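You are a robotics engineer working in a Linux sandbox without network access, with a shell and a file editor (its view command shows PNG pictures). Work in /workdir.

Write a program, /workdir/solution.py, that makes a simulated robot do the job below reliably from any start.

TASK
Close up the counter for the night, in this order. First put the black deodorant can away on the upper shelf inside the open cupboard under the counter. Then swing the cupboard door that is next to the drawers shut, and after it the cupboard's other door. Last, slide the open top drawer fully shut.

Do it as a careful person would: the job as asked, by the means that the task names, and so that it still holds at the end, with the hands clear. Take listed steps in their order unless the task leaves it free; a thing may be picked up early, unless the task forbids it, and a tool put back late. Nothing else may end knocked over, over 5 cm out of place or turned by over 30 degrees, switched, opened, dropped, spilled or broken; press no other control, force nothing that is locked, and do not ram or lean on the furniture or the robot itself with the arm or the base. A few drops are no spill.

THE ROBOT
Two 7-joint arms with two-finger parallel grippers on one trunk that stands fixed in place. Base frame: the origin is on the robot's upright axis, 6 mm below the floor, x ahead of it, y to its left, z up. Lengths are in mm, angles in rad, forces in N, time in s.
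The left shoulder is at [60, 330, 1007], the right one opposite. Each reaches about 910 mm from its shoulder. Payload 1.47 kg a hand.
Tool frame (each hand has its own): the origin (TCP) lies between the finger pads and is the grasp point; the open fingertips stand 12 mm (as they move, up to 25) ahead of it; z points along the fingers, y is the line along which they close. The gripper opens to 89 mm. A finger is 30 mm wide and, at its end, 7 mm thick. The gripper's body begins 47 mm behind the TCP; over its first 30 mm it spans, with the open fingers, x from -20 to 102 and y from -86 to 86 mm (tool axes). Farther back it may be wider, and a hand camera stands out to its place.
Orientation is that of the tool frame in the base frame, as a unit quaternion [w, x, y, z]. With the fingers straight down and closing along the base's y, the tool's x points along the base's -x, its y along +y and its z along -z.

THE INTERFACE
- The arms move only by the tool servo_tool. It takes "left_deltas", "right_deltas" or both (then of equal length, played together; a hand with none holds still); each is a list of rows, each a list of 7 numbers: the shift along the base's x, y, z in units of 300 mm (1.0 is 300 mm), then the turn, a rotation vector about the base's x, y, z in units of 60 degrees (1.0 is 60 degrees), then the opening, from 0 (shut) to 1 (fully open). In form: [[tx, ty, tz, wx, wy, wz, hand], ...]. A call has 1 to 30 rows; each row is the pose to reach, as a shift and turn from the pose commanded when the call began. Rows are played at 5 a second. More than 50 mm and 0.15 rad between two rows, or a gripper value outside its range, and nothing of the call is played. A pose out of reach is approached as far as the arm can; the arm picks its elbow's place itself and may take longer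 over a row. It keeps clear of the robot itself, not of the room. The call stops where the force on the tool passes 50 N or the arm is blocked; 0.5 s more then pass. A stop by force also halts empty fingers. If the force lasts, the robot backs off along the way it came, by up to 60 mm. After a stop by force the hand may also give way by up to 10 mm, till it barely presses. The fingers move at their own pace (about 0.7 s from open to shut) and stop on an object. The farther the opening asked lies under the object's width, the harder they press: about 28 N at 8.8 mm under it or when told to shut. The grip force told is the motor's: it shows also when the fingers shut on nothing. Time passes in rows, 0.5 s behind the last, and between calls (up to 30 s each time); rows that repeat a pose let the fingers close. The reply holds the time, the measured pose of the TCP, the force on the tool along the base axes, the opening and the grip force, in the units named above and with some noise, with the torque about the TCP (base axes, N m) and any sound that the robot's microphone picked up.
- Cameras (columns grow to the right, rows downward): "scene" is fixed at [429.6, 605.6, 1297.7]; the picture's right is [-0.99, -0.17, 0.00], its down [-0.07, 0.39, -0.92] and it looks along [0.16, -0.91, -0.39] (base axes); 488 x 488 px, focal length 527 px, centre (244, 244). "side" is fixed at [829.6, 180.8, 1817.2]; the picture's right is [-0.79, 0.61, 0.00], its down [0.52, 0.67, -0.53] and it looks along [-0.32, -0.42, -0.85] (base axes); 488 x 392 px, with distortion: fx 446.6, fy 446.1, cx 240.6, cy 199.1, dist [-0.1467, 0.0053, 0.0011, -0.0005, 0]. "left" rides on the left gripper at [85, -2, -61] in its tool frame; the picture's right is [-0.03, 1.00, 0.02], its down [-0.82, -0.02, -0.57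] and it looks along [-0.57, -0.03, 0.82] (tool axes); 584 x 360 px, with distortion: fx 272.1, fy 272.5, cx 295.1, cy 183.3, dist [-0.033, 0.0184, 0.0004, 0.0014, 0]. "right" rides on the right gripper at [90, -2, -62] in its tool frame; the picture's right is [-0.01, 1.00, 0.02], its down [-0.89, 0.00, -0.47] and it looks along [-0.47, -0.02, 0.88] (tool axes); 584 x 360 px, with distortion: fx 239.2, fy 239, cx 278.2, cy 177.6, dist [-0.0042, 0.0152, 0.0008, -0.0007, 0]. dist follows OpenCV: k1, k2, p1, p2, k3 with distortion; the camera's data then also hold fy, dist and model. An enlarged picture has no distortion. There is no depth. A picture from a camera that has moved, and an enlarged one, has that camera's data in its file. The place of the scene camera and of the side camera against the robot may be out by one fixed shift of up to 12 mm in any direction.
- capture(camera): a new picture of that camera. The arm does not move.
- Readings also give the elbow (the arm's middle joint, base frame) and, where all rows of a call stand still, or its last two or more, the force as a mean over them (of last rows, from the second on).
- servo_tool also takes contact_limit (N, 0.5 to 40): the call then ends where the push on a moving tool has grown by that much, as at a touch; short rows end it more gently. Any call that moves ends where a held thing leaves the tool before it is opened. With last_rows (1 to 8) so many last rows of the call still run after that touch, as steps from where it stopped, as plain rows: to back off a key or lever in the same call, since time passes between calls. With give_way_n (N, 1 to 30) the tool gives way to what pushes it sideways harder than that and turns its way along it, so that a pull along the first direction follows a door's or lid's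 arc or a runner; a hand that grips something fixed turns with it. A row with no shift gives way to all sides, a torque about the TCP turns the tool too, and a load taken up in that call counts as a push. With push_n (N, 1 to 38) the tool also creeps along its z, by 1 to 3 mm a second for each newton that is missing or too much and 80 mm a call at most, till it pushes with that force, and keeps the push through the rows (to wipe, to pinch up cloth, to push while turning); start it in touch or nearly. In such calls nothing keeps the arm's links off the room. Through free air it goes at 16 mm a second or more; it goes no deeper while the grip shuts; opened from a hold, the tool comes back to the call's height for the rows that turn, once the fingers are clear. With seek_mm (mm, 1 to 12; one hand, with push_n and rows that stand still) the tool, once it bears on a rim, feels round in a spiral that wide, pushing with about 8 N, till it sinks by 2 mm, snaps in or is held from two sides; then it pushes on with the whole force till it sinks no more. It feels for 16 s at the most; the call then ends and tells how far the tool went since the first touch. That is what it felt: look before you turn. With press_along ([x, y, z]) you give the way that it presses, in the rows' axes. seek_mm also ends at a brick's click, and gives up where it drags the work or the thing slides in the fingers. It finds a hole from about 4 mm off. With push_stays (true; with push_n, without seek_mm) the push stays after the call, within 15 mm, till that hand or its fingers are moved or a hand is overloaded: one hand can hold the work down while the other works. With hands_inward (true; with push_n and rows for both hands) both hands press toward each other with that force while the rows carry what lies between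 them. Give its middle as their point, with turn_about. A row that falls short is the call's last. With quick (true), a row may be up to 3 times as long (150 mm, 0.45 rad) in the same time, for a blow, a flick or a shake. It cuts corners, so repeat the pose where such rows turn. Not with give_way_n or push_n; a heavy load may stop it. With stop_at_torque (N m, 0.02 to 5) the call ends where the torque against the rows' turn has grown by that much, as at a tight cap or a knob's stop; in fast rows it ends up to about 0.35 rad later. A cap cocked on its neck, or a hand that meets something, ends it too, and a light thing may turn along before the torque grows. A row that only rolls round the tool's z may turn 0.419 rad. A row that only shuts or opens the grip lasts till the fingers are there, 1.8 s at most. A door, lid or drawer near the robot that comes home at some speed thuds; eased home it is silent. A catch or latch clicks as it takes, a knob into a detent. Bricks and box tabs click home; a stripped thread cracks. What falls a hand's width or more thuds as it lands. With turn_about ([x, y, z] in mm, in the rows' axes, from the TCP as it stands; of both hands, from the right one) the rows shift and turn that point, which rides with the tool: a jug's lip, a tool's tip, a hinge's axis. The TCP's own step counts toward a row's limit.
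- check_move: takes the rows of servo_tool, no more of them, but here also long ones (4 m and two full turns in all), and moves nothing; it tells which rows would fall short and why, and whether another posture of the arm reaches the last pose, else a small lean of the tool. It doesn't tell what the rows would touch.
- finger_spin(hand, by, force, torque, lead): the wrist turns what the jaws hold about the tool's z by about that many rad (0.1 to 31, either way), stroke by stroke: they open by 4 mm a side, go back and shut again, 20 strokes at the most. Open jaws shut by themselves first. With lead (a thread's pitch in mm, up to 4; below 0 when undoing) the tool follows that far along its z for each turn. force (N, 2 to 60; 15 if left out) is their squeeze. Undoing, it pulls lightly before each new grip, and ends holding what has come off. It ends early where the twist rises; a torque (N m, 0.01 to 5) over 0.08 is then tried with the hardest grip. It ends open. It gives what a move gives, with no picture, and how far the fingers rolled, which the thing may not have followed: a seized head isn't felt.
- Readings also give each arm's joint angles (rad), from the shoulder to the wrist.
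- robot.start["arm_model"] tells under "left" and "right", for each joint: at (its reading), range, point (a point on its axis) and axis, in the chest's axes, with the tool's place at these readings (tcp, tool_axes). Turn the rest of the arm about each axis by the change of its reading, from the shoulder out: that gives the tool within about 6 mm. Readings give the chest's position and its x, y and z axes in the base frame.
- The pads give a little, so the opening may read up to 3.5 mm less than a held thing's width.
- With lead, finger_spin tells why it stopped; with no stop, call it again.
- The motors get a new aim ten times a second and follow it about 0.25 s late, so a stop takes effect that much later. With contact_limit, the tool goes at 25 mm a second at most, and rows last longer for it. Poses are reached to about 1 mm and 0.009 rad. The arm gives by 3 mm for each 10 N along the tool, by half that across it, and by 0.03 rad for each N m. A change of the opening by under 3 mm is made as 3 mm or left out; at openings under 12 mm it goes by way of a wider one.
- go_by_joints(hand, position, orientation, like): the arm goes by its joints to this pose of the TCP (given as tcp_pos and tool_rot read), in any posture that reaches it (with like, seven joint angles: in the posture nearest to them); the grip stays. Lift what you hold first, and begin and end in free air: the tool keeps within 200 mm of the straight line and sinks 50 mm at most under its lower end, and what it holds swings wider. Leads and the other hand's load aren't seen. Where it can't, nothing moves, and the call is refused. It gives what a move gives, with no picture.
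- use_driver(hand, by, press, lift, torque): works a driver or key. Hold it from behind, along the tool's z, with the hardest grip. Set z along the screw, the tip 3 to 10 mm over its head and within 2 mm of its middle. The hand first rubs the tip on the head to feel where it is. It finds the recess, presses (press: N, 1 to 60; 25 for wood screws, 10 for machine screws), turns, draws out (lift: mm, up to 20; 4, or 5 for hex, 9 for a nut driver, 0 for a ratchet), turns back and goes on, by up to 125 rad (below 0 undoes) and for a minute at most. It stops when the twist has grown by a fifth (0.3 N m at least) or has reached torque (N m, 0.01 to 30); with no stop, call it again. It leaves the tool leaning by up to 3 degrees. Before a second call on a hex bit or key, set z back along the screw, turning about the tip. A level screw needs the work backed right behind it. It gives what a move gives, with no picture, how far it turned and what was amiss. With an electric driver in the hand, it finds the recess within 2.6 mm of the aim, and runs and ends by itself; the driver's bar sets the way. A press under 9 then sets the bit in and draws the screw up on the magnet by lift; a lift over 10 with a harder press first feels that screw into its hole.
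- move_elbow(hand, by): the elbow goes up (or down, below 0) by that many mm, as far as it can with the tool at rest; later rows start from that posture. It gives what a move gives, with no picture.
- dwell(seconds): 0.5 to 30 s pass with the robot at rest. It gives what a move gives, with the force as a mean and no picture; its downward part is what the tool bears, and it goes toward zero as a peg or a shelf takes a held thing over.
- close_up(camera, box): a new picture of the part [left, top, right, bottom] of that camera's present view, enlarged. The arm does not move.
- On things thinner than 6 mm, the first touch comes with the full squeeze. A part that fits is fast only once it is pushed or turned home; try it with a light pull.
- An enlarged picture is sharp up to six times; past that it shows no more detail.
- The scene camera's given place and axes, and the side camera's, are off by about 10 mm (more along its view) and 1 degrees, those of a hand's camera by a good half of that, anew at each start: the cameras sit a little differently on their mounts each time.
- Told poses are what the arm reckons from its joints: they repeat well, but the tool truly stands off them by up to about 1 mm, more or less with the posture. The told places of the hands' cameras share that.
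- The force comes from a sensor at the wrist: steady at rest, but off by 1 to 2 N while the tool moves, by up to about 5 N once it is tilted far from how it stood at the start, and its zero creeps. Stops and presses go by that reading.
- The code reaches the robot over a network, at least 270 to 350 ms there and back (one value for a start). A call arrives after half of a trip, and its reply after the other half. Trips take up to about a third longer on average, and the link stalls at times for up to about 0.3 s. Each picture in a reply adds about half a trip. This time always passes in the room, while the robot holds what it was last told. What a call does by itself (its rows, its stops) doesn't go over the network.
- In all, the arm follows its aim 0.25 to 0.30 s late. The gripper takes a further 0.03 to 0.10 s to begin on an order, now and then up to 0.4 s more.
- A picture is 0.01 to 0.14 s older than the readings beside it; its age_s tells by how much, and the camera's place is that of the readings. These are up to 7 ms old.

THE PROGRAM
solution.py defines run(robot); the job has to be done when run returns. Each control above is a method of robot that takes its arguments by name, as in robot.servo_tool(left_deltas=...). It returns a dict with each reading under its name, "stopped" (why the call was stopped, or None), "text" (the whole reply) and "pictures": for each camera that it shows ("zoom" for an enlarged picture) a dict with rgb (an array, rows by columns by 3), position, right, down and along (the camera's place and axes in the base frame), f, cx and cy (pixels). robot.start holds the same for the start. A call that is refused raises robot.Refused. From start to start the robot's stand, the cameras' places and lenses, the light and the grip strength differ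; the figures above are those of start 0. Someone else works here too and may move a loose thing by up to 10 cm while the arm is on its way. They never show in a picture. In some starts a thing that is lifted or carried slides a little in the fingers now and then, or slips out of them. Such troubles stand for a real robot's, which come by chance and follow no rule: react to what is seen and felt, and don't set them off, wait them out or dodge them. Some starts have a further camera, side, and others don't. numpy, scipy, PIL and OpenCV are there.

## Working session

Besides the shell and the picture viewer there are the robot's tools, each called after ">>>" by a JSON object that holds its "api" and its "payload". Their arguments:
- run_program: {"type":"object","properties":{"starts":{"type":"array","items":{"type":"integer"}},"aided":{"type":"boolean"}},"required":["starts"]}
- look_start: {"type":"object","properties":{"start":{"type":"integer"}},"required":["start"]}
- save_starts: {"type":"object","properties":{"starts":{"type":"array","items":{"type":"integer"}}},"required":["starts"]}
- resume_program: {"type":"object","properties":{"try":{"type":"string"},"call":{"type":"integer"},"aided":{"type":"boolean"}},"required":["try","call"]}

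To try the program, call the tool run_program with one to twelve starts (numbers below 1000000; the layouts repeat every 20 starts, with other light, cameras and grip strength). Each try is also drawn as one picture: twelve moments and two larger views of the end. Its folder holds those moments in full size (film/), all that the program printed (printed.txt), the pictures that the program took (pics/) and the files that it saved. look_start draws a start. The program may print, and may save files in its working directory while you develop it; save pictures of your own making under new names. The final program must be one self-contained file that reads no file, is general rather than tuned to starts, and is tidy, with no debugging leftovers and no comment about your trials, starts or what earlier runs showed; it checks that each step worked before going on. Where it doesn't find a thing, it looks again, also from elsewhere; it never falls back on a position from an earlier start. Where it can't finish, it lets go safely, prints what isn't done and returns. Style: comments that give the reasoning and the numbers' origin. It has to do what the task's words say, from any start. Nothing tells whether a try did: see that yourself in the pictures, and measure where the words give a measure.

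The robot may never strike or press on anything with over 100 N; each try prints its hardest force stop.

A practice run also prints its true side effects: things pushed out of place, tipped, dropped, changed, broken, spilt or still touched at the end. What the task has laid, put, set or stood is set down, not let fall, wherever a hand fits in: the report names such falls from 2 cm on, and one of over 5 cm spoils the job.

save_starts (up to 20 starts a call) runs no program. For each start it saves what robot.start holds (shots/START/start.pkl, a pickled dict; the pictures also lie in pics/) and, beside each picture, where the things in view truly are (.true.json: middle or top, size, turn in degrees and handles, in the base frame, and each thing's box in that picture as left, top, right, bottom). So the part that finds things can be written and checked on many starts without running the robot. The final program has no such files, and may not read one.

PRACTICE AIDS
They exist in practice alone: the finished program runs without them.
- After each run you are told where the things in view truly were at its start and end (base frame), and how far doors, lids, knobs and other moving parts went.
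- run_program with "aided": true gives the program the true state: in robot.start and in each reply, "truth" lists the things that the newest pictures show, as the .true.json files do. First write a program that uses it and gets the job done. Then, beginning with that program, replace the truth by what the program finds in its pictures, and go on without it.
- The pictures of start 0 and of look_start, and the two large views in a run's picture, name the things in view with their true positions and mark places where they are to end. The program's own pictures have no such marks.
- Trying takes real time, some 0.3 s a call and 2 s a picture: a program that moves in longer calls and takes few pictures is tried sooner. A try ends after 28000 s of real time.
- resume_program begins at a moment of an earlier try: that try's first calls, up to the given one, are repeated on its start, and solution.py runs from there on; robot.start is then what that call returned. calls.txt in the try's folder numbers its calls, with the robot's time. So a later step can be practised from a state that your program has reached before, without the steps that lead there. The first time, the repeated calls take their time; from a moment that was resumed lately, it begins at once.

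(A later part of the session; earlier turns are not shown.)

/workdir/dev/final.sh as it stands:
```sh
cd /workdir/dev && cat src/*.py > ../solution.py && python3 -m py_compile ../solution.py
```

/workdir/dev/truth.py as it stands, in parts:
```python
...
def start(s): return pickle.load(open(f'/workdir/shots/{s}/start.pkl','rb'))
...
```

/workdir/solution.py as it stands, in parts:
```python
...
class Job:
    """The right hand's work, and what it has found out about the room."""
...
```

```bash
cd /workdir/dev; cat src/*.py | sed -n 421,830p
```

```text
    def look(self):
        return View(self, self.robot.capture(camera=self.name)["pictures"][self.name])

    def pose_to_see(self, eye, target, roll):
        """The pose that puts the camera at `eye`, aimed at `target` and rolled about its line of sight."""
        sight = target - eye
        camera = aim(heading_of(sight), np.degrees(np.arctan2(np.hypot(*sight[:2]), -sight[2])))
        axes = camera @ turn([0, 0, roll + np.pi / 2]) @ self.first_view.mount_axes.T
        return eye - axes @ self.first_view.mount_place, axes

    def room(self, path, boxes, loose):
        """How much room the arm would have at the tightest place of a path; below 0 if it cannot go that way."""
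        trace = self.model.trace(self.joints, [self.pose, *path])
        if trace is None:
            return -np.inf
        # A step of the trace turns a joint by about 0.1 rad. Where one whirls at over twice that, the arm is near a
        # singular posture and may not do as foretold, so its room counts for less.
        jump = np.abs(np.diff(trace, axis=0, prepend=[self.joints])).max()
        return self.model.least_gap(trace, boxes, loose) * 0.22 / max(jump, 0.22)

    def best_path(self, paths, boxes=(), loose=(), enough=30.0):
        """The first of the paths that leaves enough room, else the roomiest; None if the arm clears none of them."""
        best, most = None, 0.0
        for path in paths:
            room = self.room(path, boxes, loose)
            if room > most:
                best, most = path, room
            if most >= enough:
                break
        return best


# ----------------------------------------------------------------------------------------------------------------------
# Finding the counter, its doors and its drawer
# ----------------------------------------------------------------------------------------------------------------------

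# Wood's ratio of red to blue is at least about 15 % over that of the grey floor and fronts; more earns nothing extra.
WOOD_STEP = 0.15
# A front's top scores 0.5 for each of its two edges that shows all along. ONE_EDGE is met by most of one edge, which
# does for a front that is known to be open; BOTH_EDGES is more than a single line, such as a tile joint, can earn.
ONE_EDGE, BOTH_EDGES = 0.38, 0.65


def search_worktop(views, shoulder):
    """The counter's rough stand: where the worktop's front edge and right end best part wood from grey.

    For each way that the counter could face the robot, the views are laid flat at worktop height on a map of all
    that lies within reach, and the step in warmth is summed along both edges from every cell as the corner.
    """
    cell = 10
    us, vs = np.arange(200, 1500, cell), np.arange(-900, 1300, cell)
    (front, end, _), (back, far_end, _) = WORKTOP
    best, found = -np.inf, None
    for yaw in np.radians(np.arange(-70, 50, 2.5)):     # half a step moves the ends of the 1 m edge by one cell
        frame = Counter((*shoulder[:2], USUAL_HEIGHT), yaw)
        points = frame.to_base(grid(us, vs, [0])[:, :, 0])
        warmth = mean_of_seen([view.sample(view.warmth, points) for view in views])
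        runs = []
        for axis, length in ((0, far_end - end), (1, back - front)):
            step = np.nan_to_num(np.roll(warmth, -2, axis) - np.roll(warmth, 2, axis)).clip(-WOOD_STEP, WOOD_STEP)
            step = ndimage.uniform_filter1d(step / WOOD_STEP, 3, axis)
            count = length // cell
            runs.append(length * ndimage.uniform_filter1d(step, count, 1 - axis, mode="constant", origin=-(count // 2)))
        # The product asks for both edges, which the long side of a desk doesn't have. Only corners that leave the
        # cupboard within the arm's reach count, and 400 mm of the end edge are enough, as its back is seldom in view.
        score = (runs[0].clip(0) * runs[1].clip(0, 400))[np.ix_(us < 800, vs < 200)]
        i, j = np.unravel_index(np.argmax(score), score.shape)
        if score[i, j] > best:
            best, found = score[i, j], Counter(frame.to_base([us[i] - front, vs[j] - end, 0]), yaw)
    return found


def search_front(views, counter, front_at, guesses, span, least):
    """The guess at which a door's or drawer's front best shows its top, or None if that scores under `least`.

    The top is a narrow white strip that catches the ceiling light, so it is brighter than what lies to either side.
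    `front_at` gives the front's box for a guess, and `span` is the stretch along the front that is looked at.
    """
    across = np.array([-18, -5, 5, 18]) - FRONT_THICK / 2       # beside the 18 mm strip, on it twice, and beside it
    places = grid(np.linspace(*span, 24), across, [FRONT_TOP])[:, :, 0]
    points = np.array([front_at(guess).to_base(places) for guess in guesses])
    light = np.array([view.sample(view.light, points, [counter.box(*WORKTOP)]) for view in views])
    # Steps level off at about 8 %, well over the grain, so that a long faint edge beats a short strong one.
    steps = np.tanh((light[..., [1, 2]] - light[..., [0, 3]]) / 0.08)
    edges = np.nan_to_num(mean_of_seen(steps)).mean(axis=1)
    score = ndimage.gaussian_filter1d(edges.clip(0).mean(axis=1), 1)
    return guesses[np.argmax(score)] if score.max() > least else None


def search_door(views, counter, side, least):
    """A door's angle, or None if it doesn't show. Under 10 degrees, and near the hinge, the worktop hides its top."""
    angles = np.radians(np.arange(10, 120, 0.5))
    return search_front(views, counter, lambda angle: counter.door(side, angle), angles, (130, 285), least)


def search_drawer(views, counter, least):
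    """How far the drawer is out, or None if it doesn't show. Under 40 mm the worktop hides its front's top."""
    return search_front(views, counter, counter.drawer_front, np.arange(40, 450, 2.0), (30, 370), least)


def outline(counter, eye):
    """Points on the counter's sharpest edges, short of their corners; the edges' directions; which are the worktop's.

    Every edge runs counterclockwise, seen from above, round the wood or round a front's white top. Where the eye (in
    the counter's frame) sees a side of the worktop, the wood ends at that side's lower edge.
    """
    (front, end, under), (back, far_end, top) = WORKTOP
    front_z, end_z = (under if eye[0] < front else top), (under if eye[1] < end else top)
    edges = [(counter, (front, far_end - 30, front_z), (front, end + 10, front_z), 40),
             (counter, (front + 10, end, end_z), (back - 20, end, end_z), 25),
             (counter, (back, end + 20, top), (back, far_end - 30, top), 15)]
    for box in (counter.door(LEFT), counter.door(RIGHT), counter.drawer_front()):
        sides = (-FRONT_THICK, 0) if np.linalg.det(box.axes) > 0 else (0, -FRONT_THICK)
        width = box.high[0]
        edges += [(box, (50, sides[0], FRONT_TOP), (width - 10, sides[0], FRONT_TOP), 12),
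                  (box, (width - 10, sides[1], FRONT_TOP), (50, sides[1], FRONT_TOP), 12)]
    points, ways, wooden = [], [], []
    for frame, first, last, count in edges:
        first, last = frame.to_base([first, last])
        points.append(np.linspace(first, last, count))
        ways.append(np.tile((last - first) / np.linalg.norm(last - first), (count, 1)))
        wooden += [frame is counter] * count
    return np.vstack(points), np.vstack(ways), np.array(wooden)


def match_edges(view, counter, reach):
    """Seeks each outline point's edge within `reach` pixels: the steepest fall of warmth (wood) or of light (fronts).

    Gives which points are in view, which have an edge, and for these the edge's pixel and its outward normal.
    """
    points, ways, wooden = outline(counter, counter.from_base(view.camera()[0]))
    pixels = view.project(points)
    along = view.project(points + ways) - pixels
    along /= np.linalg.norm(along, axis=1, keepdims=True) + 1e-9
    outward = along[:, ::-1] * [-1, 1]
    # A profile across the edge in quarter pixels, averaged over 6 pixels along it; its fall is taken over 2 pixels.
    offsets = np.arange(-reach - 1, reach + 1.01, 0.25)
    patch = (pixels[:, None, None] + outward[:, None, None] * offsets[:, None, None]
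             + along[:, None, None] * np.arange(-3, 4, 1.5)[:, None])
    profile = np.where(wooden[:, None], at_pixels(view.warmth, patch).mean(2), at_pixels(view.light, patch).mean(2))
    fall = profile[:, :-8] - profile[:, 8:]
    shown = view.shows(points, [counter.box(*WORKTOP)])
    found = shown & (fall.max(axis=1) > 0.04)       # a fall of under 4 % may be grain
    places = pixels + outward * offsets[4:-4][fall.argmax(axis=1), None]
    return shown, found, places[found], outward[found]


def fit_counter(views, counter, height=None):
    """Fits the counter to the edges in all views, and with it the camera's mounting error, which it keeps in the hand.

    `height` is the worktop's, if it has been touched. Gives the counter and the share of edge points that agree.
    """
    hand = views[0].hand

    def unpack(x):
        return Counter(x[:3], x[3], {LEFT: x[4], RIGHT: x[5]}, x[6]), x[7:]

    def misses(x, eyes, matches):
        guess, mount_error = unpack(x)
        return np.concatenate([
            ((view.project(outline(guess, eye)[0][found], mount_error) - places) * normals).sum(axis=1)
            for view, eye, (_, found, places, normals) in zip(views, eyes, matches)])

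    def residuals(x, eyes, matches, weights):
        return np.concatenate([weights * misses(x, eyes, matches), (x - expected) / leeway])

    x = np.array([*counter.origin, counter.yaw, *counter.doors.values(), counter.drawer, *hand.mount_error])
    expected = np.concatenate([x[:7], np.zeros(6)])
    # The counter is as good as free; the camera's data say that it is off by about 5 mm and half a degree.
    leeway = np.array([100, 100, 100, 1, 1, 1, 100, 4, 4, 5, 0.008, 0.008, 0.008])
    if height is not None:
        expected[2], leeway[2] = height, 0.5
    for reach in (8, 5, 3, 2):      # from the rough search's error down to an edge's own blur
        eyes = [counter.from_base(view.camera()[0]) for view in views]
        matches = [match_edges(view, counter, reach) for view in views]
        for _ in range(2):
            # Stray matches are weighed down (Cauchy). Neighbours on an edge err together, so each counts only 0.4.
            weights = 0.4 / np.sqrt(1 + (misses(x, eyes, matches) / (reach / 3)) ** 2)
            x = least_squares(residuals, x, method="lm", x_scale=leeway, ftol=1e-3, args=(eyes, matches, weights)).x
        counter, hand.mount_error = unpack(x)
    agreeing = np.sum(np.abs(misses(x, eyes, matches)) < 1.2)
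    return counter, agreeing / max(1, sum(shown.sum() for shown, *_ in matches))


# ----------------------------------------------------------------------------------------------------------------------
# Finding the can and the other loose things
# ----------------------------------------------------------------------------------------------------------------------

class Can:
    """The can as a cylinder that lies on its side, on a surface at height `floor`."""

    def __init__(self, x, y, heading, length, radius, floor):
        self.middle = np.array([x, y, floor + radius])
        self.heading, self.length, self.radius = heading, length, radius

    def ends(self, toward=UP):
        """The middles of its two ends, the farther one in the direction `toward` last."""
        ends = self.middle + np.outer([-0.5, 0.5], level(self.heading)) * self.length
        return ends if level(self.heading) @ toward >= 0 else ends[::-1]

    def rims(self):
        """Points round both ends; in any picture their convex hull is the can's outline."""
        angles = np.linspace(0, 2 * np.pi, 24, endpoint=False)[:, None]
        ring = self.radius * (np.cos(angles) * level(self.heading + np.pi / 2) + np.sin(angles) * UP)
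        return np.vstack([end + ring for end in self.ends()])

    def lies_as(self, other):
        """Whether two sightings agree within the error of a far view: 20 mm and 5 degrees."""
        return np.linalg.norm(self.middle - other.middle) < 20 and abs(np.sin(self.heading - other.heading)) < 0.09

    def overlap(self, view, patch, area):
        """How well a patch of pixels matches the can's outline within `area`: their intersection over their union."""
        hull = cv2.convexHull(view.project(self.rims()).round().astype(np.int32))
        inside = (cv2.fillConvexPoly(np.zeros(area.shape, np.uint8), hull, 1) > 0) & area
        return (inside & patch).sum() / (inside | patch).sum()


def over(counter, surface, points, margin=0.0):
    """Whether points lie over a surface (WORKTOP or SHELF), that far inside its edges."""
    (low, high), local = np.array(surface)[:, :2], counter.from_base(points)[..., :2]
    return np.all((local > low + margin) & (local < high - margin), axis=-1)


def patches_of(mask):
    """The convex hulls of a mask's patches, each as a mask. The can's print and highlights are closed over first."""
    mask = cv2.morphologyEx(mask.astype(np.uint8), cv2.MORPH_CLOSE, np.ones((5, 5), np.uint8))
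    mask = cv2.morphologyEx(mask, cv2.MORPH_OPEN, np.ones((3, 3), np.uint8))
    contours = cv2.findContours(mask, cv2.RETR_EXTERNAL, cv2.CHAIN_APPROX_SIMPLE)[0]
    return [cv2.fillPoly(np.zeros_like(mask), [cv2.convexHull(contour)], 1) > 0
            for contour in contours if cv2.contourArea(contour) > 150]      # half the can's pixels from a metre off


def dark_patches(view, counter, surface):
    """Each pixel's point at half the can's height over a surface, the pixels that show it, and its dark patches."""
    points = view.points_at(counter.origin[2] + surface[1][2] + CAN_RADIUS)
    area = over(counter, surface, points) & view.shows(points, [counter.box(*WORKTOP)])
    if area.sum() < 2000:       # too little to tell the surface's own colour by
        return points, area, []
    light, warmth, green = (image - np.median(image[area]) for image in (view.light, view.warmth, view.green))
    if surface is WORKTOP:
        # Black has little more than half the wood's light, and isn't green as a drink can is; the label is far bluer
        # than wood. The strict limit on warmth leaves out brown stains, the lax one takes in where wood is mirrored.
        masks = [((light < -0.55) & (warmth < limit) & (green < 0.12)) | (warmth < -0.5) for limit in (-0.08, 0.3)]
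    else:
        # The shelf is grey and unevenly shaded, so a ladder of limits is offered, and the shape decides.
        masks = [light < limit for limit in (-0.3, -0.45, -0.6, -0.8, -1.0)]
    return points, area, [patch for mask in masks for patch in patches_of(mask & area)]


def outside_hull(pixels, corners):
    """How far each pixel lies outside the convex hull of the corners; below 0 inside it."""
    hull = corners[cv2.convexHull(corners.astype(np.float32), returnPoints=False).ravel()]
    sides = np.roll(hull, -1, axis=0) - hull
    normals = sides[:, ::-1] * [1, -1] / (np.linalg.norm(sides, axis=1, keepdims=True) + 1e-9)
    return (pixels @ normals.T - (hull * normals).sum(axis=1)).max(axis=1)


def fit_can(view, rim, points, floor):
    """Fits the can's outline to the pixels of a patch's rim, beginning at the middle and long way of its points.

    Gives the can and how badly it fits: the mean miss in mm, plus 1 for a length that is off by a sixth or a radius
    that is off by a tenth.
    """
    middle = points.mean(axis=0)
    eye, axes = view.camera()
    mm_per_pixel = (middle - eye) @ axes[:, 2] / view.focal[0]

    def residuals(x):
        misses = outside_hull(rim, view.project(Can(*x, floor).rims())) * mm_per_pixel
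        return np.concatenate([misses, [(x[3] - CAN_LENGTH) / 6, (x[4] - CAN_RADIUS) / 1.5]])   # sizes vary by 5 %

    long_way = heading_of(np.linalg.eigh(np.cov(points[:, :2].T))[1][:, 1])
    fit = least_squares(residuals, [*middle[:2], long_way, CAN_LENGTH, CAN_RADIUS], loss="soft_l1",
                        x_scale=[10, 10, 0.2, 10, 3], max_nfev=25)
    odd_size = max(6 * abs(fit.x[3] / CAN_LENGTH - 1), 10 * abs(fit.x[4] / CAN_RADIUS - 1))
    return Can(*fit.x, floor), np.abs(fit.fun[:-2]).mean() + odd_size


def find_can(view, counter, surface):
    """The can on a surface (WORKTOP or SHELF): the dark patch that best has its shape and size. None if none has."""
    points, area, patches = dark_patches(view, counter, surface)
    well_inside = ndimage.binary_erosion(area, iterations=3)    # where the area cuts a patch off, its rim says nothing
    best, least = None, 4.0     # a pixel of a far view is 2.5 mm; on top of that the size may be a little off
    for patch in patches:
        rim = np.argwhere(patch & ~ndimage.binary_erosion(patch) & well_inside)[:, ::-1].astype(float)
        if len(rim) <= 40:      # too short a piece to hold an outline
            continue
        can, misfit = fit_can(view, rim, points[patch], counter.origin[2] + surface[1][2])
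        # Any dark sliver fits one side of a can, so the can must also lie on the surface, be more than half in view,
        # and be filled by the patch.
        if (misfit < least and over(counter, surface, can.middle, 15)
                and view.shows(np.linspace(*can.ends(), 20)).mean() > 0.6 and can.overlap(view, patch, area) > 0.6):
            best, least = can, misfit
    return best


def still_there(view, counter, can):
    """Whether a dark patch on the worktop fills the can's outline; unlike a fit, this does with a part of the can.

    A can that is 8 mm aside, half the play of the open fingers, overlaps its outline by 0.7.
    """
    _, area, patches = dark_patches(view, counter, WORKTOP)
    return any(can.overlap(view, patch, area) > 0.7 for patch in patches)


def standing_things(views, counter):
    """Boxes round what stands on the worktop: the places where an upright column shows no wood in any view."""
    cell = 10
    us, vs = np.arange(-20, 450, cell), np.arange(-290, 690, cell)      # as far back as the hand gets
    points = counter.to_base(grid(us, vs, np.arange(5, 110, 15)))       # as high as a drink can
    bare = []
    for view in views:
        light, warmth = view.sample(view.light, points), view.sample(view.warmth, points)
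        if np.isfinite(warmth[..., 0]).mean() > 0.2:                    # enough worktop for the median to be wood
            wood = np.abs(warmth - np.nanmedian(warmth[..., 0])) < 0.08     # half of WOOD_STEP
            black = light < np.nanmedian(light[..., 0]) - 0.7               # the deodorant can is no obstacle
            bare.append(np.where(np.isfinite(warmth), wood | black, np.nan))
    taken = np.nan_to_num(mean_of_seen(bare), nan=1).mean(axis=-1) < 0.12
    patches = ndimage.find_objects(ndimage.label(ndimage.binary_opening(taken))[0])
    return [counter.box((us[u][0], vs[v][0], 0), (us[u][-1], vs[v][-1], 160)) for u, v in patches]  # a jug's height


def shelf_clutter(view, counter):
    """The places (u, v) on the front half of the shelf that something stands on, or that are hidden.

    The bare shelf is plain and its shadows are soft, so a thing shows by its edges: a slope of light or colour of a
    few percent a pixel, and of four times what the picture's grain makes.
    """
    points = grid(np.arange(45, 300, 5), np.arange(-255, 256, 5), [SHELF[1][2]]).reshape(-1, 3)
    taken = np.zeros(len(points), bool)
    for image, least in ((view.light, 0.03), (view.green, 0.012), (view.warmth, 0.025)):
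        slopes = ndimage.gaussian_gradient_magnitude(image, 1.5)
        slope = view.sample(slopes, counter.to_base(points), [counter.box(*WORKTOP)])
        taken |= ~(slope < max(least, 4 * np.nanmedian(slope)))
    return points[taken, :2]


# ----------------------------------------------------------------------------------------------------------------------
# The job
# ----------------------------------------------------------------------------------------------------------------------

# The can stays lying and points into the cupboard, so it can neither topple nor roll out of the front.
GRIP_TILT = 40          # degrees; so slanted, the wrist passes under the worktop while the can is level on the shelf
GRIP_FROM_END = 45.0    # near the can's middle, yet the gripper's body (47 mm behind the TCP) clears its near end
GRIP_OPENING = 78.0     # 15 mm of play a side; opened wider, the tips draw back till the body would meet the can
TOUCH_HEIGHT = 22.5     # the TCP over the fingers' lowest corner at that opening and tilt: 17 cos 40 + 15 sin 40
GRIP_HEIGHT = 30.0      # the tips advance as they close, so this is as deep a grip as leaves them off the worktop
GRIP_SKEW = 0.3         # a can this far askew between the fingers still has 7 mm a side, and the pads straighten it
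LIFT = 70.0             # the can's far end dips by 45 mm as the hand turns upright on its way off the worktop
PLACE_DEPTH = 110.0     # the TCP's u on the shelf: the can's near end then lies 30 mm behind the shelf's edge

# Fronts are pushed on their upper rail, with the fingertips.
PUSH_TILT, PUSH_HEIGHT = 45, -80.0      # degrees and z at which the hand clears the worktop's overhang by 20 mm
PUSH_RADIUS = 212.0                     # from a door's hinge: a long lever, yet a finger's width short of the handle


def grip_pose(can, heading):
    """The pose that takes the can with the fingers slanted toward a heading, which runs about along the can."""
    near, far = can.ends(level(heading))
    place = near + (far - near) * GRIP_FROM_END / can.length + (GRIP_HEIGHT - can.radius) * UP
    return place, aim(heading, GRIP_TILT)


def tip_pose(front, along, height, axes):
    """The pose with these axes in which the shut fingers' foremost corner just touches a front at that place."""
    out = front.axes[1]
    stand_off = FINGER_HALF * abs(out @ axes[:, 0]) + FINGER_THICK * abs(out @ axes[:, 1])
    return front.to_base([along, stand_off, height]) - TIP_AHEAD * axes[:, 2], axes


def park_left_arm(robot):
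    """Takes the left hand to a place before its own shoulder, high over the counter and clear of the right arm."""
    left = Hand(robot, "left")
    spot = left.model.shoulder + 300 * level(0.25) + 310 * UP
    rolls = (0.5, 0, 1, -0.5, 1.5, -1)      # whichever the wrist's range allows
    path = left.best_path([drawn_back(left.pose, 40), (spot, aim(np.pi + roll, 0))] for roll in rolls)
    if path is None:
        raise Unfinished("the left arm has no way to the side")
    left.move(path, 200)


class Job:
    """The right hand's work, and what it has found out about the room."""

    def __init__(self, robot):
        self.robot = robot
        self.hand = Hand(robot, "right")
        self.shoulder = self.hand.model.shoulder
        self.views = []         # the pictures that the counter is fitted to
        self.counter = None
        self.things = []        # boxes round what stands on the worktop
        self.clutter = None     # the places on the shelf that are taken
        self.carried = []       # the can's path from the pose in which it was gripped

    # Looking round. All poses aloft lie 150 mm or more over the shoulder, and so over all that stands on a counter.

    def facing(self):
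        """The heading from the shoulder to the cupboard's opening."""
        return heading_of(self.counter.to_base([0, 50, 0]) - self.shoulder)

    def go_aloft(self, heading, out, up, tilt):
        """Swings the hand round the shoulder, in chords of 0.6 rad at most, to a pose that far out and up from it."""
        now = heading_of(self.hand.pose[0] - self.shoulder)
        headings = np.linspace(now, heading, 2 + int(abs(heading - now) / 0.6))[1:]
        self.hand.move([(self.shoulder + out * level(each) + up * UP, aim(each, tilt)) for each in headings], 200)

    def look_toward(self, u, v):
        """A view toward a place of the counter. The camera leans back by 30 degrees, so it looks ahead by 30."""
        self.go_aloft(heading_of(self.counter.to_base([u, v, 0]) - self.shoulder), 400, 310, 60)
        return self.hand.look()
```

```bash
cd /workdir/dev; cat src/*.py | sed -n 831,1200p
```

```text
    def look_down(self, swing):
        """A view straight down on the space before the cupboard, where its open doors stand."""
        self.go_aloft(self.facing() + swing, 300, 170, 35)
        return self.hand.look()

    def look_inside(self):
        """A view of the upper shelf, from far enough out that the worktop hides nothing of its front half."""
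        at = self.counter.to_base
        # With the camera rolled nearly under the hand, the hand can stay about upright, as it must this near the robot.
        path = self.plan([self.hand.pose_to_see(at([-230, v, z]), at([330, 0, SHELF[1][2]]), np.radians(roll))]
                         for z in (130, 170) for roll in (-130, 130, -100, 100) for v in (40, -20, 100))
        if path is None:
            raise Unfinished("there is no room to look into the cupboard")
        self.hand.move(path, 170)
        return self.hand.look()

    def get_ready(self, swing=0.0):
        """Brings the arm into the posture from which all paths near the furniture are planned: aloft, elbow up."""
        # move_elbow leaves an elbow alone that leans by under 20 degrees. Raising it with the hand first to the right
        # and then to the left makes what lean is left point away from the robot's mast.
        for more in (-0.1, 0.5):
            self.go_aloft(self.facing() + swing + more, 330, 150, 15)
            self.hand.raise_elbow()
        self.go_aloft(self.facing() + swing, 330, 150, 15)

    def plan(self, paths, touching=None, enough=30.0):
        """The best of the paths for keeping off everything but the part named `touching`; None if none does."""
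        parts = [box for name, box in self.counter.parts().items() if name not in (touching, f"{touching} handle")]
        return self.hand.best_path(paths, parts, self.things, enough)

    def find_counter(self):
        """Finds the worktop: ahead of the robot, or else farther to either side."""
        hand = self.hand
        hand.opening = 0        # shut fingers hide the least
        # Half a turn, the way in which the last joint has room for it, brings the camera to the hand's far side.
        place, axes = hand.pose
        rolls = -np.sign(hand.joints[6]) * np.linspace(0, np.pi, 11)
        if hand.play([(place, axes @ turn([0, 0, roll])) for roll in rolls]):
            raise Unfinished("the hand could not be turned")
        self.go_aloft(0, 320, 150, 20)
        hand.raise_elbow()
        for headings in ((0.3, -0.45), (-1.1, 0.9)):
            for heading in headings:
                self.go_aloft(heading, 320, 310, 45)
                self.views.append(hand.look())
            self.counter, agreeing = fit_counter(self.views, search_worktop(self.views, self.shoulder))
            if agreeing > 0.6:      # more than the front edge alone, which has half of the points, could give
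                return
        raise Unfinished("the counter was not found")

    def survey(self):
        """Finds the counter, how far its doors and drawer are open, and what stands on it and on the shelf."""
        park_left_arm(self.robot)
        self.find_counter()
        self.views += [self.look_toward(-100, np.mean(DRAWER_V)), self.look_down(0.25)]
        # A white top may show only one edge against a pale floor; that is accepted once other views haven't helped.
        for swing, least in ((-0.35, BOTH_EDGES), (-0.8, BOTH_EDGES), (0.7, ONE_EDGE)):
            self.views.append(self.look_down(swing))
            counter, _ = fit_counter(self.views, self.counter)
            doors = {side: search_door(self.views, counter, side, least) for side in (LEFT, RIGHT)}
            drawer = search_drawer(self.views, counter, least)
            if None not in (*doors.values(), drawer):
                break
        else:
            raise Unfinished("the open doors and the open drawer were not all found")
        self.counter = Counter(counter.origin, counter.yaw, doors, drawer)
        self.get_ready()
        self.views.append(self.look_inside())
        self.counter, _ = fit_counter(self.views, self.counter)
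        self.things = standing_things(self.views, self.counter)
        self.clutter = shelf_clutter(self.views[-1], self.counter)
        self.get_ready()

    # Taking the can. It may be moved while the hand is on its way, so it is looked at anew at each stage.

    def holds_can(self):
        """Whether the fingers stand at the can's width, give or take a tenth of it and the pads' 3.5 mm."""
        return abs(self.hand.width - 2 * CAN_RADIUS) < 9

    def locate_can(self):
        """Finds the can from aloft: over the cupboard, or else toward either end of the worktop."""
        self.hand.opening = GRIP_OPENING
        for v in (50, 400, -250, 200):
            can = find_can(self.look_toward(150, v), self.counter, WORKTOP)
            if can is not None:
                return can
        raise Unfinished("the can is not to be seen on the worktop")

    def hover_over(self, can):
        """Goes to where the camera has the whole can close before it. Gives the can as seen from there, or None."""
        hand = self.hand
        for _ in range(4):
            # From either end, and askew if need be; the nearer to pointing into the cupboard, the better.
            headings = [can.heading + end + skew for end in (0, np.pi) for skew in (0, GRIP_SKEW, -GRIP_SKEW)]
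            headings.sort(key=lambda heading: -np.cos(heading - self.counter.yaw))
            grips = [grip_pose(can, heading) for heading in headings]
            path = self.plan([drawn_back(grip, 90, 30), grip, drawn_back(grip, 0, LIFT)] for grip in grips)
            if path is None:
                raise Unfinished("the can lies where the hand cannot take it")
            hand.move(path[:1])
            seen = find_can(hand.look(), self.counter, WORKTOP)
            if seen is None or seen.lies_as(can):
                return seen
            can = seen
        return None

    def grip(self, can):
        """Lowers the open fingers round the can till they touch the worktop, and shuts them. Gives if they hold it."""
        hand = self.hand
        place, axes = grip_pose(can, heading_of(hand.pose[1][:, 2]))
        # Pictures tell the height to about 12 mm, so the hand halts 18 mm high and feels its way from there. Touches
        # are taken at 4 to 5 N, twice what the force sensor is off by while the tool moves.
        if hand.follow([drawn_back((place, axes), 50, 18), (place + 18 * UP, axes)], 25, contact_limit=5):
            return False
        if not still_there(hand.look(), self.counter, can):
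            return False
        if not hand.follow([(place - 35 * UP, axes)], 10, contact_limit=4):
            return False
        height = hand.pose[0][2] - TOUCH_HEIGHT
        hand.move([(np.array([*place[:2], height + GRIP_HEIGHT]), axes)], 40)
        hand.set_opening(0)
        if self.holds_can():    # then it was the worktop that the fingers touched, and its height sharpens the fit
            self.counter, _ = fit_counter(self.views, self.counter, height)
        return self.holds_can()

    def pick_up(self):
        """One attempt at taking the can off the worktop. Gives whether the hand has it."""
        hand = self.hand
        can = self.locate_can()
        self.get_ready()
        can = self.hover_over(can)
        if can is None:
            return False
        if not self.grip(can):
            hand.set_opening(GRIP_OPENING)
            hand.move([drawn_back(hand.pose, 60, 60)], 80)
            return False
        self.carried = [hand.pose, drawn_back(hand.pose, 0, LIFT)]
        hand.follow(self.carried[1:], 80)
        return self.holds_can()

    # Putting the can away.

    def free_lanes(self):
        """Up to three values of v at which the can may be laid on the shelf, the best first."""
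        lanes = np.array([90, 60, 120, 30, 0, -30, 150, -60, -90, -120, -150])     # the arm has most room left of centre
        bed = grid(np.linspace(0, CAN_LENGTH, 7) + PLACE_DEPTH - GRIP_FROM_END, lanes)
        gaps = np.linalg.norm(bed[..., None, :] - self.clutter, axis=-1).min(axis=(0, 2), initial=np.inf)
        # 120 mm beside the can's axis are plenty for the gripper's body (86); the open fingers need 60 at the least.
        return lanes[gaps >= np.clip(gaps.max() - 10, 60, 120)][:3]

    def way_to_shelf(self, lane, shift, twist):
        """A path down between the open doors and in onto the shelf; `shift` and `twist` vary its way down.

        There is little room between the robot and the counter, so the hand sinks upright, on the line from the
        shoulder to the lane, and slants forward only once its wrist is under the worktop. The can comes in 35 mm
        over the shelf, which leaves room for it to have slid in the fingers.
        """
        at, inward = self.counter.to_base, self.counter.yaw
        out = -190      # the camera and the wrist stand out 120 mm ahead of the TCP, and the worktop overhangs
        u, v, _ = self.counter.from_base(self.shoulder)
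        side = np.interp(out, [u, PLACE_DEPTH], [v, lane]) + shift
        heading = heading_of(at([out, side, 0]) - self.shoulder) + twist
        rest = at([PLACE_DEPTH, lane, SHELF[1][2] + GRIP_HEIGHT]), aim(inward, GRIP_TILT)
        return [(at([out, side, 100]), aim(heading, 0)),
                (at([out, side, -80]), aim(heading, -10)),
                (at([-175, side, -190]), aim(heading, -7)),
                (at([-100, side, -260]), aim(heading, 15)),
                (at([-15, (side + lane) / 2, -290]), aim((heading + inward) / 2, 29)),
                drawn_back(rest, 0, 35),
                rest]

    def set_down(self, rest):
        """Lowers the can by touch to about the pose `rest`, lets go and draws back. False if nothing bears it there."""
        hand = self.hand
        for force in (4, 12):       # a can that has tipped in the fingers touches early; a firmer press levels it
            touched = hand.follow([drawn_back(rest, 0, -20)], 12, contact_limit=force)
            high = hand.pose[0][2] - rest[0][2]
            if not touched or high < 12 or not self.holds_can():
                break
        # The pads end 22 mm under the can's axis. It can't have slid farther, so a higher touch is something else.
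        if self.holds_can() and not (touched and high < 22):
            return False
        hand.set_opening(GRIP_OPENING)
        hand.move([drawn_back(hand.pose, 55)], 50)      # the tips are then over the can, and all of it is in view
        return True

    def on_shelf(self, view):
        """Whether a view shows the can on the upper shelf, and behind where the shut doors will be."""
        can = find_can(view, self.counter, SHELF)
        if can is not None and self.counter.from_base(can.rims())[:, 0].min() < FRONT_THICK + 5:
            raise Unfinished("the can sticks out of the cupboard")
        return can is not None

    def carry_in(self):
        """Carries the held can to the shelf and comes out again. Gives whether the can was seen lying there."""
        hand = self.hand
        path = self.plan(self.way_to_shelf(lane, shift, twist)
                         for lane in self.free_lanes() for shift in (0, 40, -40) for twist in (0, 0.26, -0.26))
        if path is None:
            raise Unfinished("there is no free way to a free place on the upper shelf")
        self.carried += path
        # The robot ends a move when a held thing leaves the fingers, so a slip shows here as a stop.
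        if not hand.follow(path[:-1], 110) and self.set_down(path[-1]):
            view = hand.look()
            hand.move(path[-3::-1], 130)
            if self.on_shelf(view):
                return True
        elif self.holds_can():
            raise Unfinished("the can did not reach the shelf")
        else:
            hand.back_along(path)
        self.get_ready()
        return self.on_shelf(self.look_inside())

    def put_can_away(self):
        """Puts the can on the upper shelf. A can that was moved or has slipped is sought and taken afresh."""
        self.survey()
        for _ in range(6):
            if self.pick_up() and self.carry_in():
                return
        raise Unfinished("the can could not be taken and kept in the fingers")

    def let_go(self):
        """If the can is still in the hand, takes it back the way it came and lays it where it was taken from."""
        if self.carried and self.holds_can():
            self.hand.back_along(self.carried[1:])
            if not self.set_down(self.carried[0]):
                raise Unfinished("nothing bears it")

    # Shutting the doors and the drawer.

    def press_home(self, home):
        """Eases a front home, `home` being the pose that touches it when shut. Gives if it stood firm about there."""
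        hand, inward = self.hand, self.counter.axes[0]
        for force in (15, 36):      # a catch may need up to 35 N, but gets that only if a light press falls short
            # The aim lies beyond home by the model's error and by what the arm gives, 3 mm for each 10 N.
            stopped = hand.follow([(home[0] + (10 + force / 3) * inward, home[1])], 12, contact_limit=force)
            short = (home[0] - hand.pose[0]) @ inward
            if not stopped or short < 4:    # the fitted counter is good to about 4 mm
                break
        return bool(stopped) and short < 8

    def push_shut(self, name, strokes):
        """Pushes a front shut by the roomiest of the strokes. Gives whether it felt shut.

        A stroke is a path that begins a little before the open front and ends touching the shut one.
        """
        hand, start = self.hand, self.hand.pose

        def with_ways(stroke):
            """Two poses down to the stroke, and four back: off the front, out from under the worktop, and up."""
            clear = stroke[-1][0] - 90 * self.counter.axes[0] + 60 * UP, stroke[-6][1]
            return [drawn_back(stroke[0], 0, 160), drawn_back(stroke[0], 0, 45), *stroke,
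                    stroke[-2], clear, drawn_back(clear, 0, 100), start]

        path = self.plan(map(with_ways, strokes), name, enough=15)      # under the overhang there are 20 mm at best
        if path is None:
            raise Unfinished(f"there is no room for the arm at the {name}")
        way_down, stroke, way_back = path[:2], path[2:-4], path[-4:]
        hand.move(way_down)
        # The fingers feel their way down past the front's top, in case it isn't where it was seen.
        if hand.follow(stroke[:1], 25, contact_limit=5) or hand.follow(stroke[1:-1], 100):
            hand.move([drawn_back(hand.pose, 40), drawn_back(hand.pose, 40, 130)], 100)
            return False
        shut = self.press_home(stroke[-1])
        hand.move(way_back, 120)
        return shut

    def pushing_axes(self, tilt, lean, twist=0.0):
        """Tool axes slanted into the counter by `tilt` degrees, twisted about the upright, and leaning sideways."""
        return turn(lean * self.counter.axes[0]) @ aim(self.counter.yaw + twist, tilt)

    def door_stroke(self, side, twist, last_lean, last_radius):
        """The fingertips' arc on a door's face, from 6 degrees (20 mm) before the open door till it is shut.

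        The hand begins upright over the door with only its tips, 20 mm deep, beside it, as the open drawer leaves no
        room for more. For the last 22 degrees it slants and sinks, to pass under the worktop's overhang.
        """
        counter = self.counter
        # Beside the drawer, the tips come down 30 mm beyond its handle, yet still 20 mm within the door's edge.
        first_radius = np.clip(counter.drawer + 75, PUSH_RADIUS, 275) if side == LEFT else PUSH_RADIUS
        stroke = []
        for degrees in np.linspace(np.degrees(counter.doors[side]) + 6, 0, 21):
            wide = np.interp(degrees, [25, 90], [0, 1])
            tilt = np.interp(degrees, [0, 22, 90], [PUSH_TILT, 8, 0])
            axes = self.pushing_axes(tilt, (1 - wide) * last_lean, wide * twist)
            radius = np.interp(degrees, [20, 50, 75], [last_radius, PUSH_RADIUS, first_radius])
            height = np.interp(degrees, [0, 22], [PUSH_HEIGHT, -52])
            stroke.append(tip_pose(counter.door(side, np.radians(degrees)), radius, height, axes))
        return stroke

    def door_strokes(self, side):
        """The plain stroke, then ones that lean (by 20 or 30 degrees) or twist to keep the wrist from straightening."""
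        endings = ((0, PUSH_RADIUS), (-0.35, PUSH_RADIUS), (0.35, PUSH_RADIUS), (-0.35, 160),
                   (0.52, PUSH_RADIUS), (-0.52, 160), (-0.52, 120))
        for twist, (lean, radius) in itertools.product((0, 0.8), endings):
            yield self.door_stroke(side, side * twist, side * lean, radius)

    def shut_door(self, side):
        """Shuts a door. It must stand firm where a shut door does, and not be seen open once the hand has left."""
        self.hand.opening = 0
        for _ in range(3):
            self.get_ready()
            felt_shut = self.push_shut(DOOR_NAMES[side], self.door_strokes(side))
            views = [self.look_down(swing * side) for swing in (0.4, -0.1)]
            angle = search_door(views, self.counter, side, BOTH_EDGES if felt_shut else ONE_EDGE)
            if felt_shut and angle is None:
                self.counter.doors[side] = 0.0
                return
            self.counter.doors[side] = angle or self.counter.doors[side]
        raise Unfinished(f"the {DOOR_NAMES[side]} did not go shut")

    def drawer_strokes(self):
        """Pushes on the drawer's front over its handle: in the middle, or nearer the cupboard if reach is short.

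        They begin 25 mm before the front. While it is far out, the hand is more upright to keep off the robot.
        """
        for along, lean in itertools.product((198, 120, 45), (0, 0.35)):
            stroke = []
            for out in np.linspace(self.counter.drawer + 25, 0, 11):
                axes = self.pushing_axes(np.interp(out, [25, 150], [PUSH_TILT, 25]), lean)
                height = np.interp(out, [25, 150], [PUSH_HEIGHT, -62])
                stroke.append(tip_pose(self.counter.drawer_front(out), along, height, axes))
            yield stroke

    def shut_drawer(self):
        """Shuts the top drawer, and checks it by feel and by sight as a door is checked."""
        for _ in range(3):
            self.get_ready(0.4)     # the drawers lie about that far to the left of the cupboard's opening
            felt_shut = self.push_shut("drawer", self.drawer_strokes())
            views = [self.look_toward(u, np.mean(DRAWER_V)) for u in (-250, 50)]
            out = search_drawer(views, self.counter, BOTH_EDGES if felt_shut else ONE_EDGE)
            if felt_shut and out is None:
                self.counter.drawer = 0.0
                return
            self.counter.drawer = out or self.counter.drawer
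        raise Unfinished("the drawer did not go shut")


def run(robot):
    job = Job(robot)
    steps = [("put the can on the upper shelf", job.put_can_away),
             ("shut the door next to the drawers", lambda: job.shut_door(LEFT)),
             ("shut the other door", lambda: job.shut_door(RIGHT)),
             ("shut the top drawer", job.shut_drawer)]
    for index, (_, step) in enumerate(steps):
        try:
            step()
        except (Unfinished, robot.Refused) as trouble:
            # The steps must come in their order, so none is begun after one has failed.
            print(f"Stopped: {trouble}. Not done: {'; '.join(name for name, _ in steps[index:])}.")
            try:
                job.let_go()
            except (Unfinished, robot.Refused) as hindrance:
                print(f"The can could not be laid back safely: {hindrance}.")
            return
    print("Done: the can is on the upper shelf, and both doors and the drawer are shut.")
```

```bash
cd /workdir/dev; sed -i 's/-120, -150\])     # the arm has most room left of centre/-120, -150])     # the arm has most room on the left/' src/60_job.py; awk 'length > 120 {print FILENAME": "FNR": "length}' src/*.py; cat hook.py | head -120; ls; (timeout 550 python rerun.py 015 2>&1 | tail -80)
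```

```text
_carry = Job.carry_in
def _test_carry(self):
    if getattr(self, '_done', False): return _carry(self)
    self._done = True
    k = int(round(self.hand.first_view.focal[0] * 10)) % 997
    case = CASES[k % len(CASES)] if not isinstance(CASES, dict) else min(CASES.items(), key=lambda kv: abs(kv[0] - self.hand.first_view.focal[0]))[1]
    print('case', case)
    hand, c = self.hand, self.counter
    if case[0] == 'shelf':
        f = hand.follow
        def g(poses, speed=150.0, **o):
            hand.follow = f
            f([*poses[:-1], (poses[-1][0] + case[1] * c.axes[0], poses[-1][1])], speed)
            hand.set_opening(70); hand.move([drawn_back(hand.pose, 10, 10)]); hand.set_opening(0)
            return 'lost'
        hand.follow = g
        return _carry(self)
    du, dv, a, h = case
    p, R = hand.pose
    q = (p + du * c.axes[0] + dv * c.axes[1], turn(np.radians(a) * UP) @ R)
    hand.move([q, drawn_back(q, 0, h - LIFT)], 80)
    hand.set_opening(78); hand.move([drawn_back(hand.pose, 50, 50)])
    return False
Job.carry_in = _test_carry
aided.py
build.sh
calib.py
dbg.py
exp_head.py
final.sh
frame.py
gather.py
hook.py
lib.py
load.py
mont.py
pics.py
replay.py
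rerun.py
sol.py
src
src_dbg
stats.py
t1.py
t10.py
t11.py
t12.py
t13.py
t14.py
t15.py
t16.py
t17.py
t18.py
t19.py
t2.py
t20.py
t21.py
t22.py
t23.py
t24.py
t25.py
t26.py
t27.py
t28.py
t3.py
t4.py
t5.py
t6.py
t7.py
t8.py
t9.py
truth.py
wrap.py
wrap2.py
100 Done room 54,36,20,15,19 fit .93 front .98,.95,.98,.31,.31,.33 can 2.0,.9,.8 ov .93 dz 3.2 lane 295 set .1 press -.6,-.9,-.5 
101 Done room 54,31,20,17,20 fit .87 front 1.00,.99,.99,.22,.27,.39 can 1.8,.8,1.1 ov .94 dz -.8 lane 110 set -.4 press -.5,-.2,-.6 
102 Done room 54,38,20,16,20 fit .96 front .99,.70,.99,.23,.25,.34 can 2.0,.5,1.1 ov .93 dz -.9 lane 299 set -.3 press -.3,-.5,-.1 
103 Done room 54,37,18,19,20 fit .95 front .99,.85,.99,.19,.30,.40 can 2.0,.7,.7 ov .91 dz 3.1 lane 325 set -.4 press -1.9,-1.9,-1.6 
92 Done room 54,31,17,15,20 fit .91 front .97,.94,1.00,.18,.29,.38 can 1.6,1.1,.9 ov .92 dz 5.0 lane 200 set .5 press -2.0,-1.6,-2.4 
93 Done room 54,33,20,18,20 fit .89 front .96,.95,.99,.25,.29,.32 can 1.8,.9,.6 ov .93 dz .5 lane 189 set -.8 press -2.0,-1.8,-.8 
94 Done room 54,32,18,20,20 fit .92 front .99,.83,1.00,.24,.31,.42 can 2.0,.8,.8 ov .94 dz -3.4 lane 205 set .8 press .4,-.4,1.3 
95 Done room 54,33,19,20,20 fit .96 front .99,.65,.99,.28,.26,.40 can 2.3,.9,.9 ov .89 dz 1.0 lane 285 set -.2 press -1.3,-1.3,-1.1 
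96 Done room 54,32,19,14,20 fit .93 front .94,.98,1.00,.20,.22,.40 can 1.9,.8,1.2 ov .94 dz -1.1 lane 245 set -.2 press -1.2,-.7,-1.9 
97 Done room 54,32,18,20,20 fit .86 front .99,.84,.99,.18,.32,.38 can 2.1,.8,.7 ov .95 dz .9 lane 260 set 1.0 press -1.0,-1.2,-.7 
98 Done room 54,31,20,15,20 fit .93 front .94,.78,1.00,.22,.33,.51 can 2.2,.9,.5 ov .95 dz -2.7 lane 249 set -.3 press -1.5,-1.1,-2.5 
99 Done room 54,32,20,20,20 fit .91 front .95,.87,1.00,.24,.32,.44 can 2.0,.9,.7 ov .93 dz -5.4 lane 211 set -.7 press -.1,.1,-.2 
```

```bash
cd /workdir/dev; cat > hook2.py <<'EOF'
_set_down = Job.set_down
def _test_set_down(self, rest):
    if getattr(self, '_done', False): return _set_down(self, rest)
    self._done = True
    print('forced failure at the shelf')
    return False
_lanes = Job.free_lanes
def _test_lanes(self):
    if int(round(self.hand.first_view.focal[0] * 10)) % 2:
        self._done = True
        print('forced: no lane')
        return []
    return _lanes(self)
Job.set_down = _test_set_down
Job.free_lanes = _test_lanes
EOF
cat src/*.py hook2.py > ../solution.py; python3 -m py_compile ../solution.py; python3 - <<'EOF'
import pickle
for s in range(0,8):
    try:
        d=pickle.load(open(f'/workdir/shots/{s}/start.pkl','rb')); f=d['pictures']['right']['f']; print(s,f,int(round(f*10))%2)
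    except Exception as e: print(s,e)
EOF
```

```text
0 239.2 0
1 260.2 0
2 270.1 1
3 249.3 1
4 242.3 1
5 233.6 0
6 290.3 1
7 285.3 1
```

>>> {"api": "run_program", "payload": {"starts": [1,2], "aided": true}}

```text
start 1: the program ran to its end; ended at 123 s after 49 calls; force stops 0; side effects: none; picture: runs/016_start1/film.png
truly, at the start (base frame, mm): deodorant can middle [689.0, -84.0, 916.0], turned 96.0 degrees; left stock cupboard door middle [369.0, 64.0, 504.0], turned to 87.2 degrees (shut 0.0, open 108.0); right stock cupboard door middle [430.0, -495.0, 504.0], turned to 86.8 degrees (shut 0.0, open 108.0); top drawer unit drawer middle [551.0, 303.0, 774.0], slid to 150.0 (shut 0.0, open 475.0)
truly, at the end (base frame, mm): deodorant can middle [689.0, -81.0, 916.0], turned 97.0 degrees; left stock cupboard door middle [369.0, 64.0, 504.0], turned to 87.2 degrees (shut 0.0, open 108.0); right stock cupboard door middle [430.0, -495.0, 504.0], turned to 86.8 degrees (shut 0.0, open 108.0); top drawer unit drawer middle [551.0, 303.0, 774.0], slid to 150.0 (shut 0.0, open 475.0); deodorant cap middle [735.0, -75.0, 916.0], turned 97.0 degrees; measuring jug middle [724.0, -311.0, 966.0], turned -118.0 degrees; lid middle [651.0, 344.0, 1122.0], turned -94.0 degrees; shampoo cap middle [712.0, -291.0, 644.0], turned -58.0 degrees; orange juice bottle middle [651.0, 344.0, 1010.0], turned -94.0 degrees; drink can middle [600.0, 431.0, 949.0], turned -105.0 degrees; shampoo bottle middle [712.0, -291.0, 580.0], turned -58.0 degrees
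truly, parts that move: left stock cupboard door turns from 0 (shut) to 108 (open) degrees: 87.2 at the start, 87.2 to 87.2 on the way, 87.2 at the end; right stock cupboard door turns from 0 (shut) to 108 (open) degrees: 86.8 at the start, 86.8 to 86.8 on the way, 86.8 at the end; top drawer unit drawer slides from 0 (shut) to 475 (open) mm: 150 at the start, 150 to 150 on the way, 150 at the end; second drawer unit drawer slides from 0 (shut) to 475 (open) mm: -0 at the start, -0 to -0 on the way, -0 at the end; third drawer unit drawer slides from 0 (shut) to 475 (open) mm: 0 at the start, 0 to 0 on the way, 0 at the end
forced failure at the shelf
Stopped: the can did not reach the shelf. Not done: put the can on the upper shelf; shut the door next to the drawers; shut the other door; shut the top drawer.

start 2: the program ran to its end; ended at 104 s after 46 calls; force stops 0; side effects: none; picture: runs/016_start2/film.png
truly, at the start (base frame, mm): deodorant can middle [665.0, -17.0, 933.0], turned 94.0 degrees; left stock cupboard door middle [351.0, 133.0, 520.0], turned to 83.0 degrees (shut 0.0, open 108.0); right stock cupboard door middle [386.0, -431.0, 520.0], turned to 92.2 degrees (shut 0.0, open 108.0); top drawer unit drawer middle [541.0, 375.0, 790.0], slid to 150.0 (shut 0.0, open 475.0); lid middle [642.0, 412.0, 1138.0], turned -96.0 degrees; deodorant cap middle [713.0, -14.0, 933.0], turned 94.0 degrees; measuring jug middle [755.0, -247.0, 982.0], turned -107.0 degrees; orange juice bottle middle [642.0, 412.0, 1026.0], turned -96.0 degrees
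truly, at the end (base frame, mm): deodorant can middle [665.0, -17.0, 933.0], turned 94.0 degrees; left stock cupboard door middle [351.0, 133.0, 520.0], turned to 83.0 degrees (shut 0.0, open 108.0); right stock cupboard door middle [386.0, -431.0, 520.0], turned to 92.2 degrees (shut 0.0, open 108.0); top drawer unit drawer middle [541.0, 375.0, 790.0], slid to 150.0 (shut 0.0, open 475.0); deodorant cap middle [713.0, -14.0, 933.0], turned 94.0 degrees; measuring jug middle [755.0, -247.0, 982.0], turned -107.0 degrees; lid middle [642.0, 412.0, 1138.0], turned -96.0 degrees; orange juice bottle middle [642.0, 412.0, 1026.0], turned -96.0 degrees; drink can middle [597.0, 505.0, 965.0], turned -49.0 degrees
truly, parts that move: left stock cupboard door turns from 0 (shut) to 108 (open) degrees: 83 at the start, 83 to 83 on the way, 83 at the end; right stock cupboard door turns from 0 (shut) to 108 (open) degrees: 92.2 at the start, 92.2 to 92.2 on the way, 92.2 at the end; top drawer unit drawer slides from 0 (shut) to 475 (open) mm: 150 at the start, 150 to 150 on the way, 150 at the end
forced: no lane
Stopped: there is no free way to a free place on the upper shelf. Not done: put the can on the upper shelf; shut the door next to the drawers; shut the other door; shut the top drawer.
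```

```bash
cd /workdir/dev; sh final.sh; cd ..; wc -l solution.py; md5sum solution.py; grep -nE "open\(|pickle|DBG|truth|_test|imwrite|\.save" solution.py; python3 -m pyflakes solution.py 2>&1 | head; tail -5 solution.py
```

```text
1189 solution.py
676128df16f364224828e03db74cffcb  solution.py
python3.13: No module named pyflakes
                job.let_go()
            except (Unfinished, robot.Refused) as hindrance:
                print(f"The can could not be laid back safely: {hindrance}.")
            return
    print("Done: the can is on the upper shelf, and both doors and the drawer are shut.")
```

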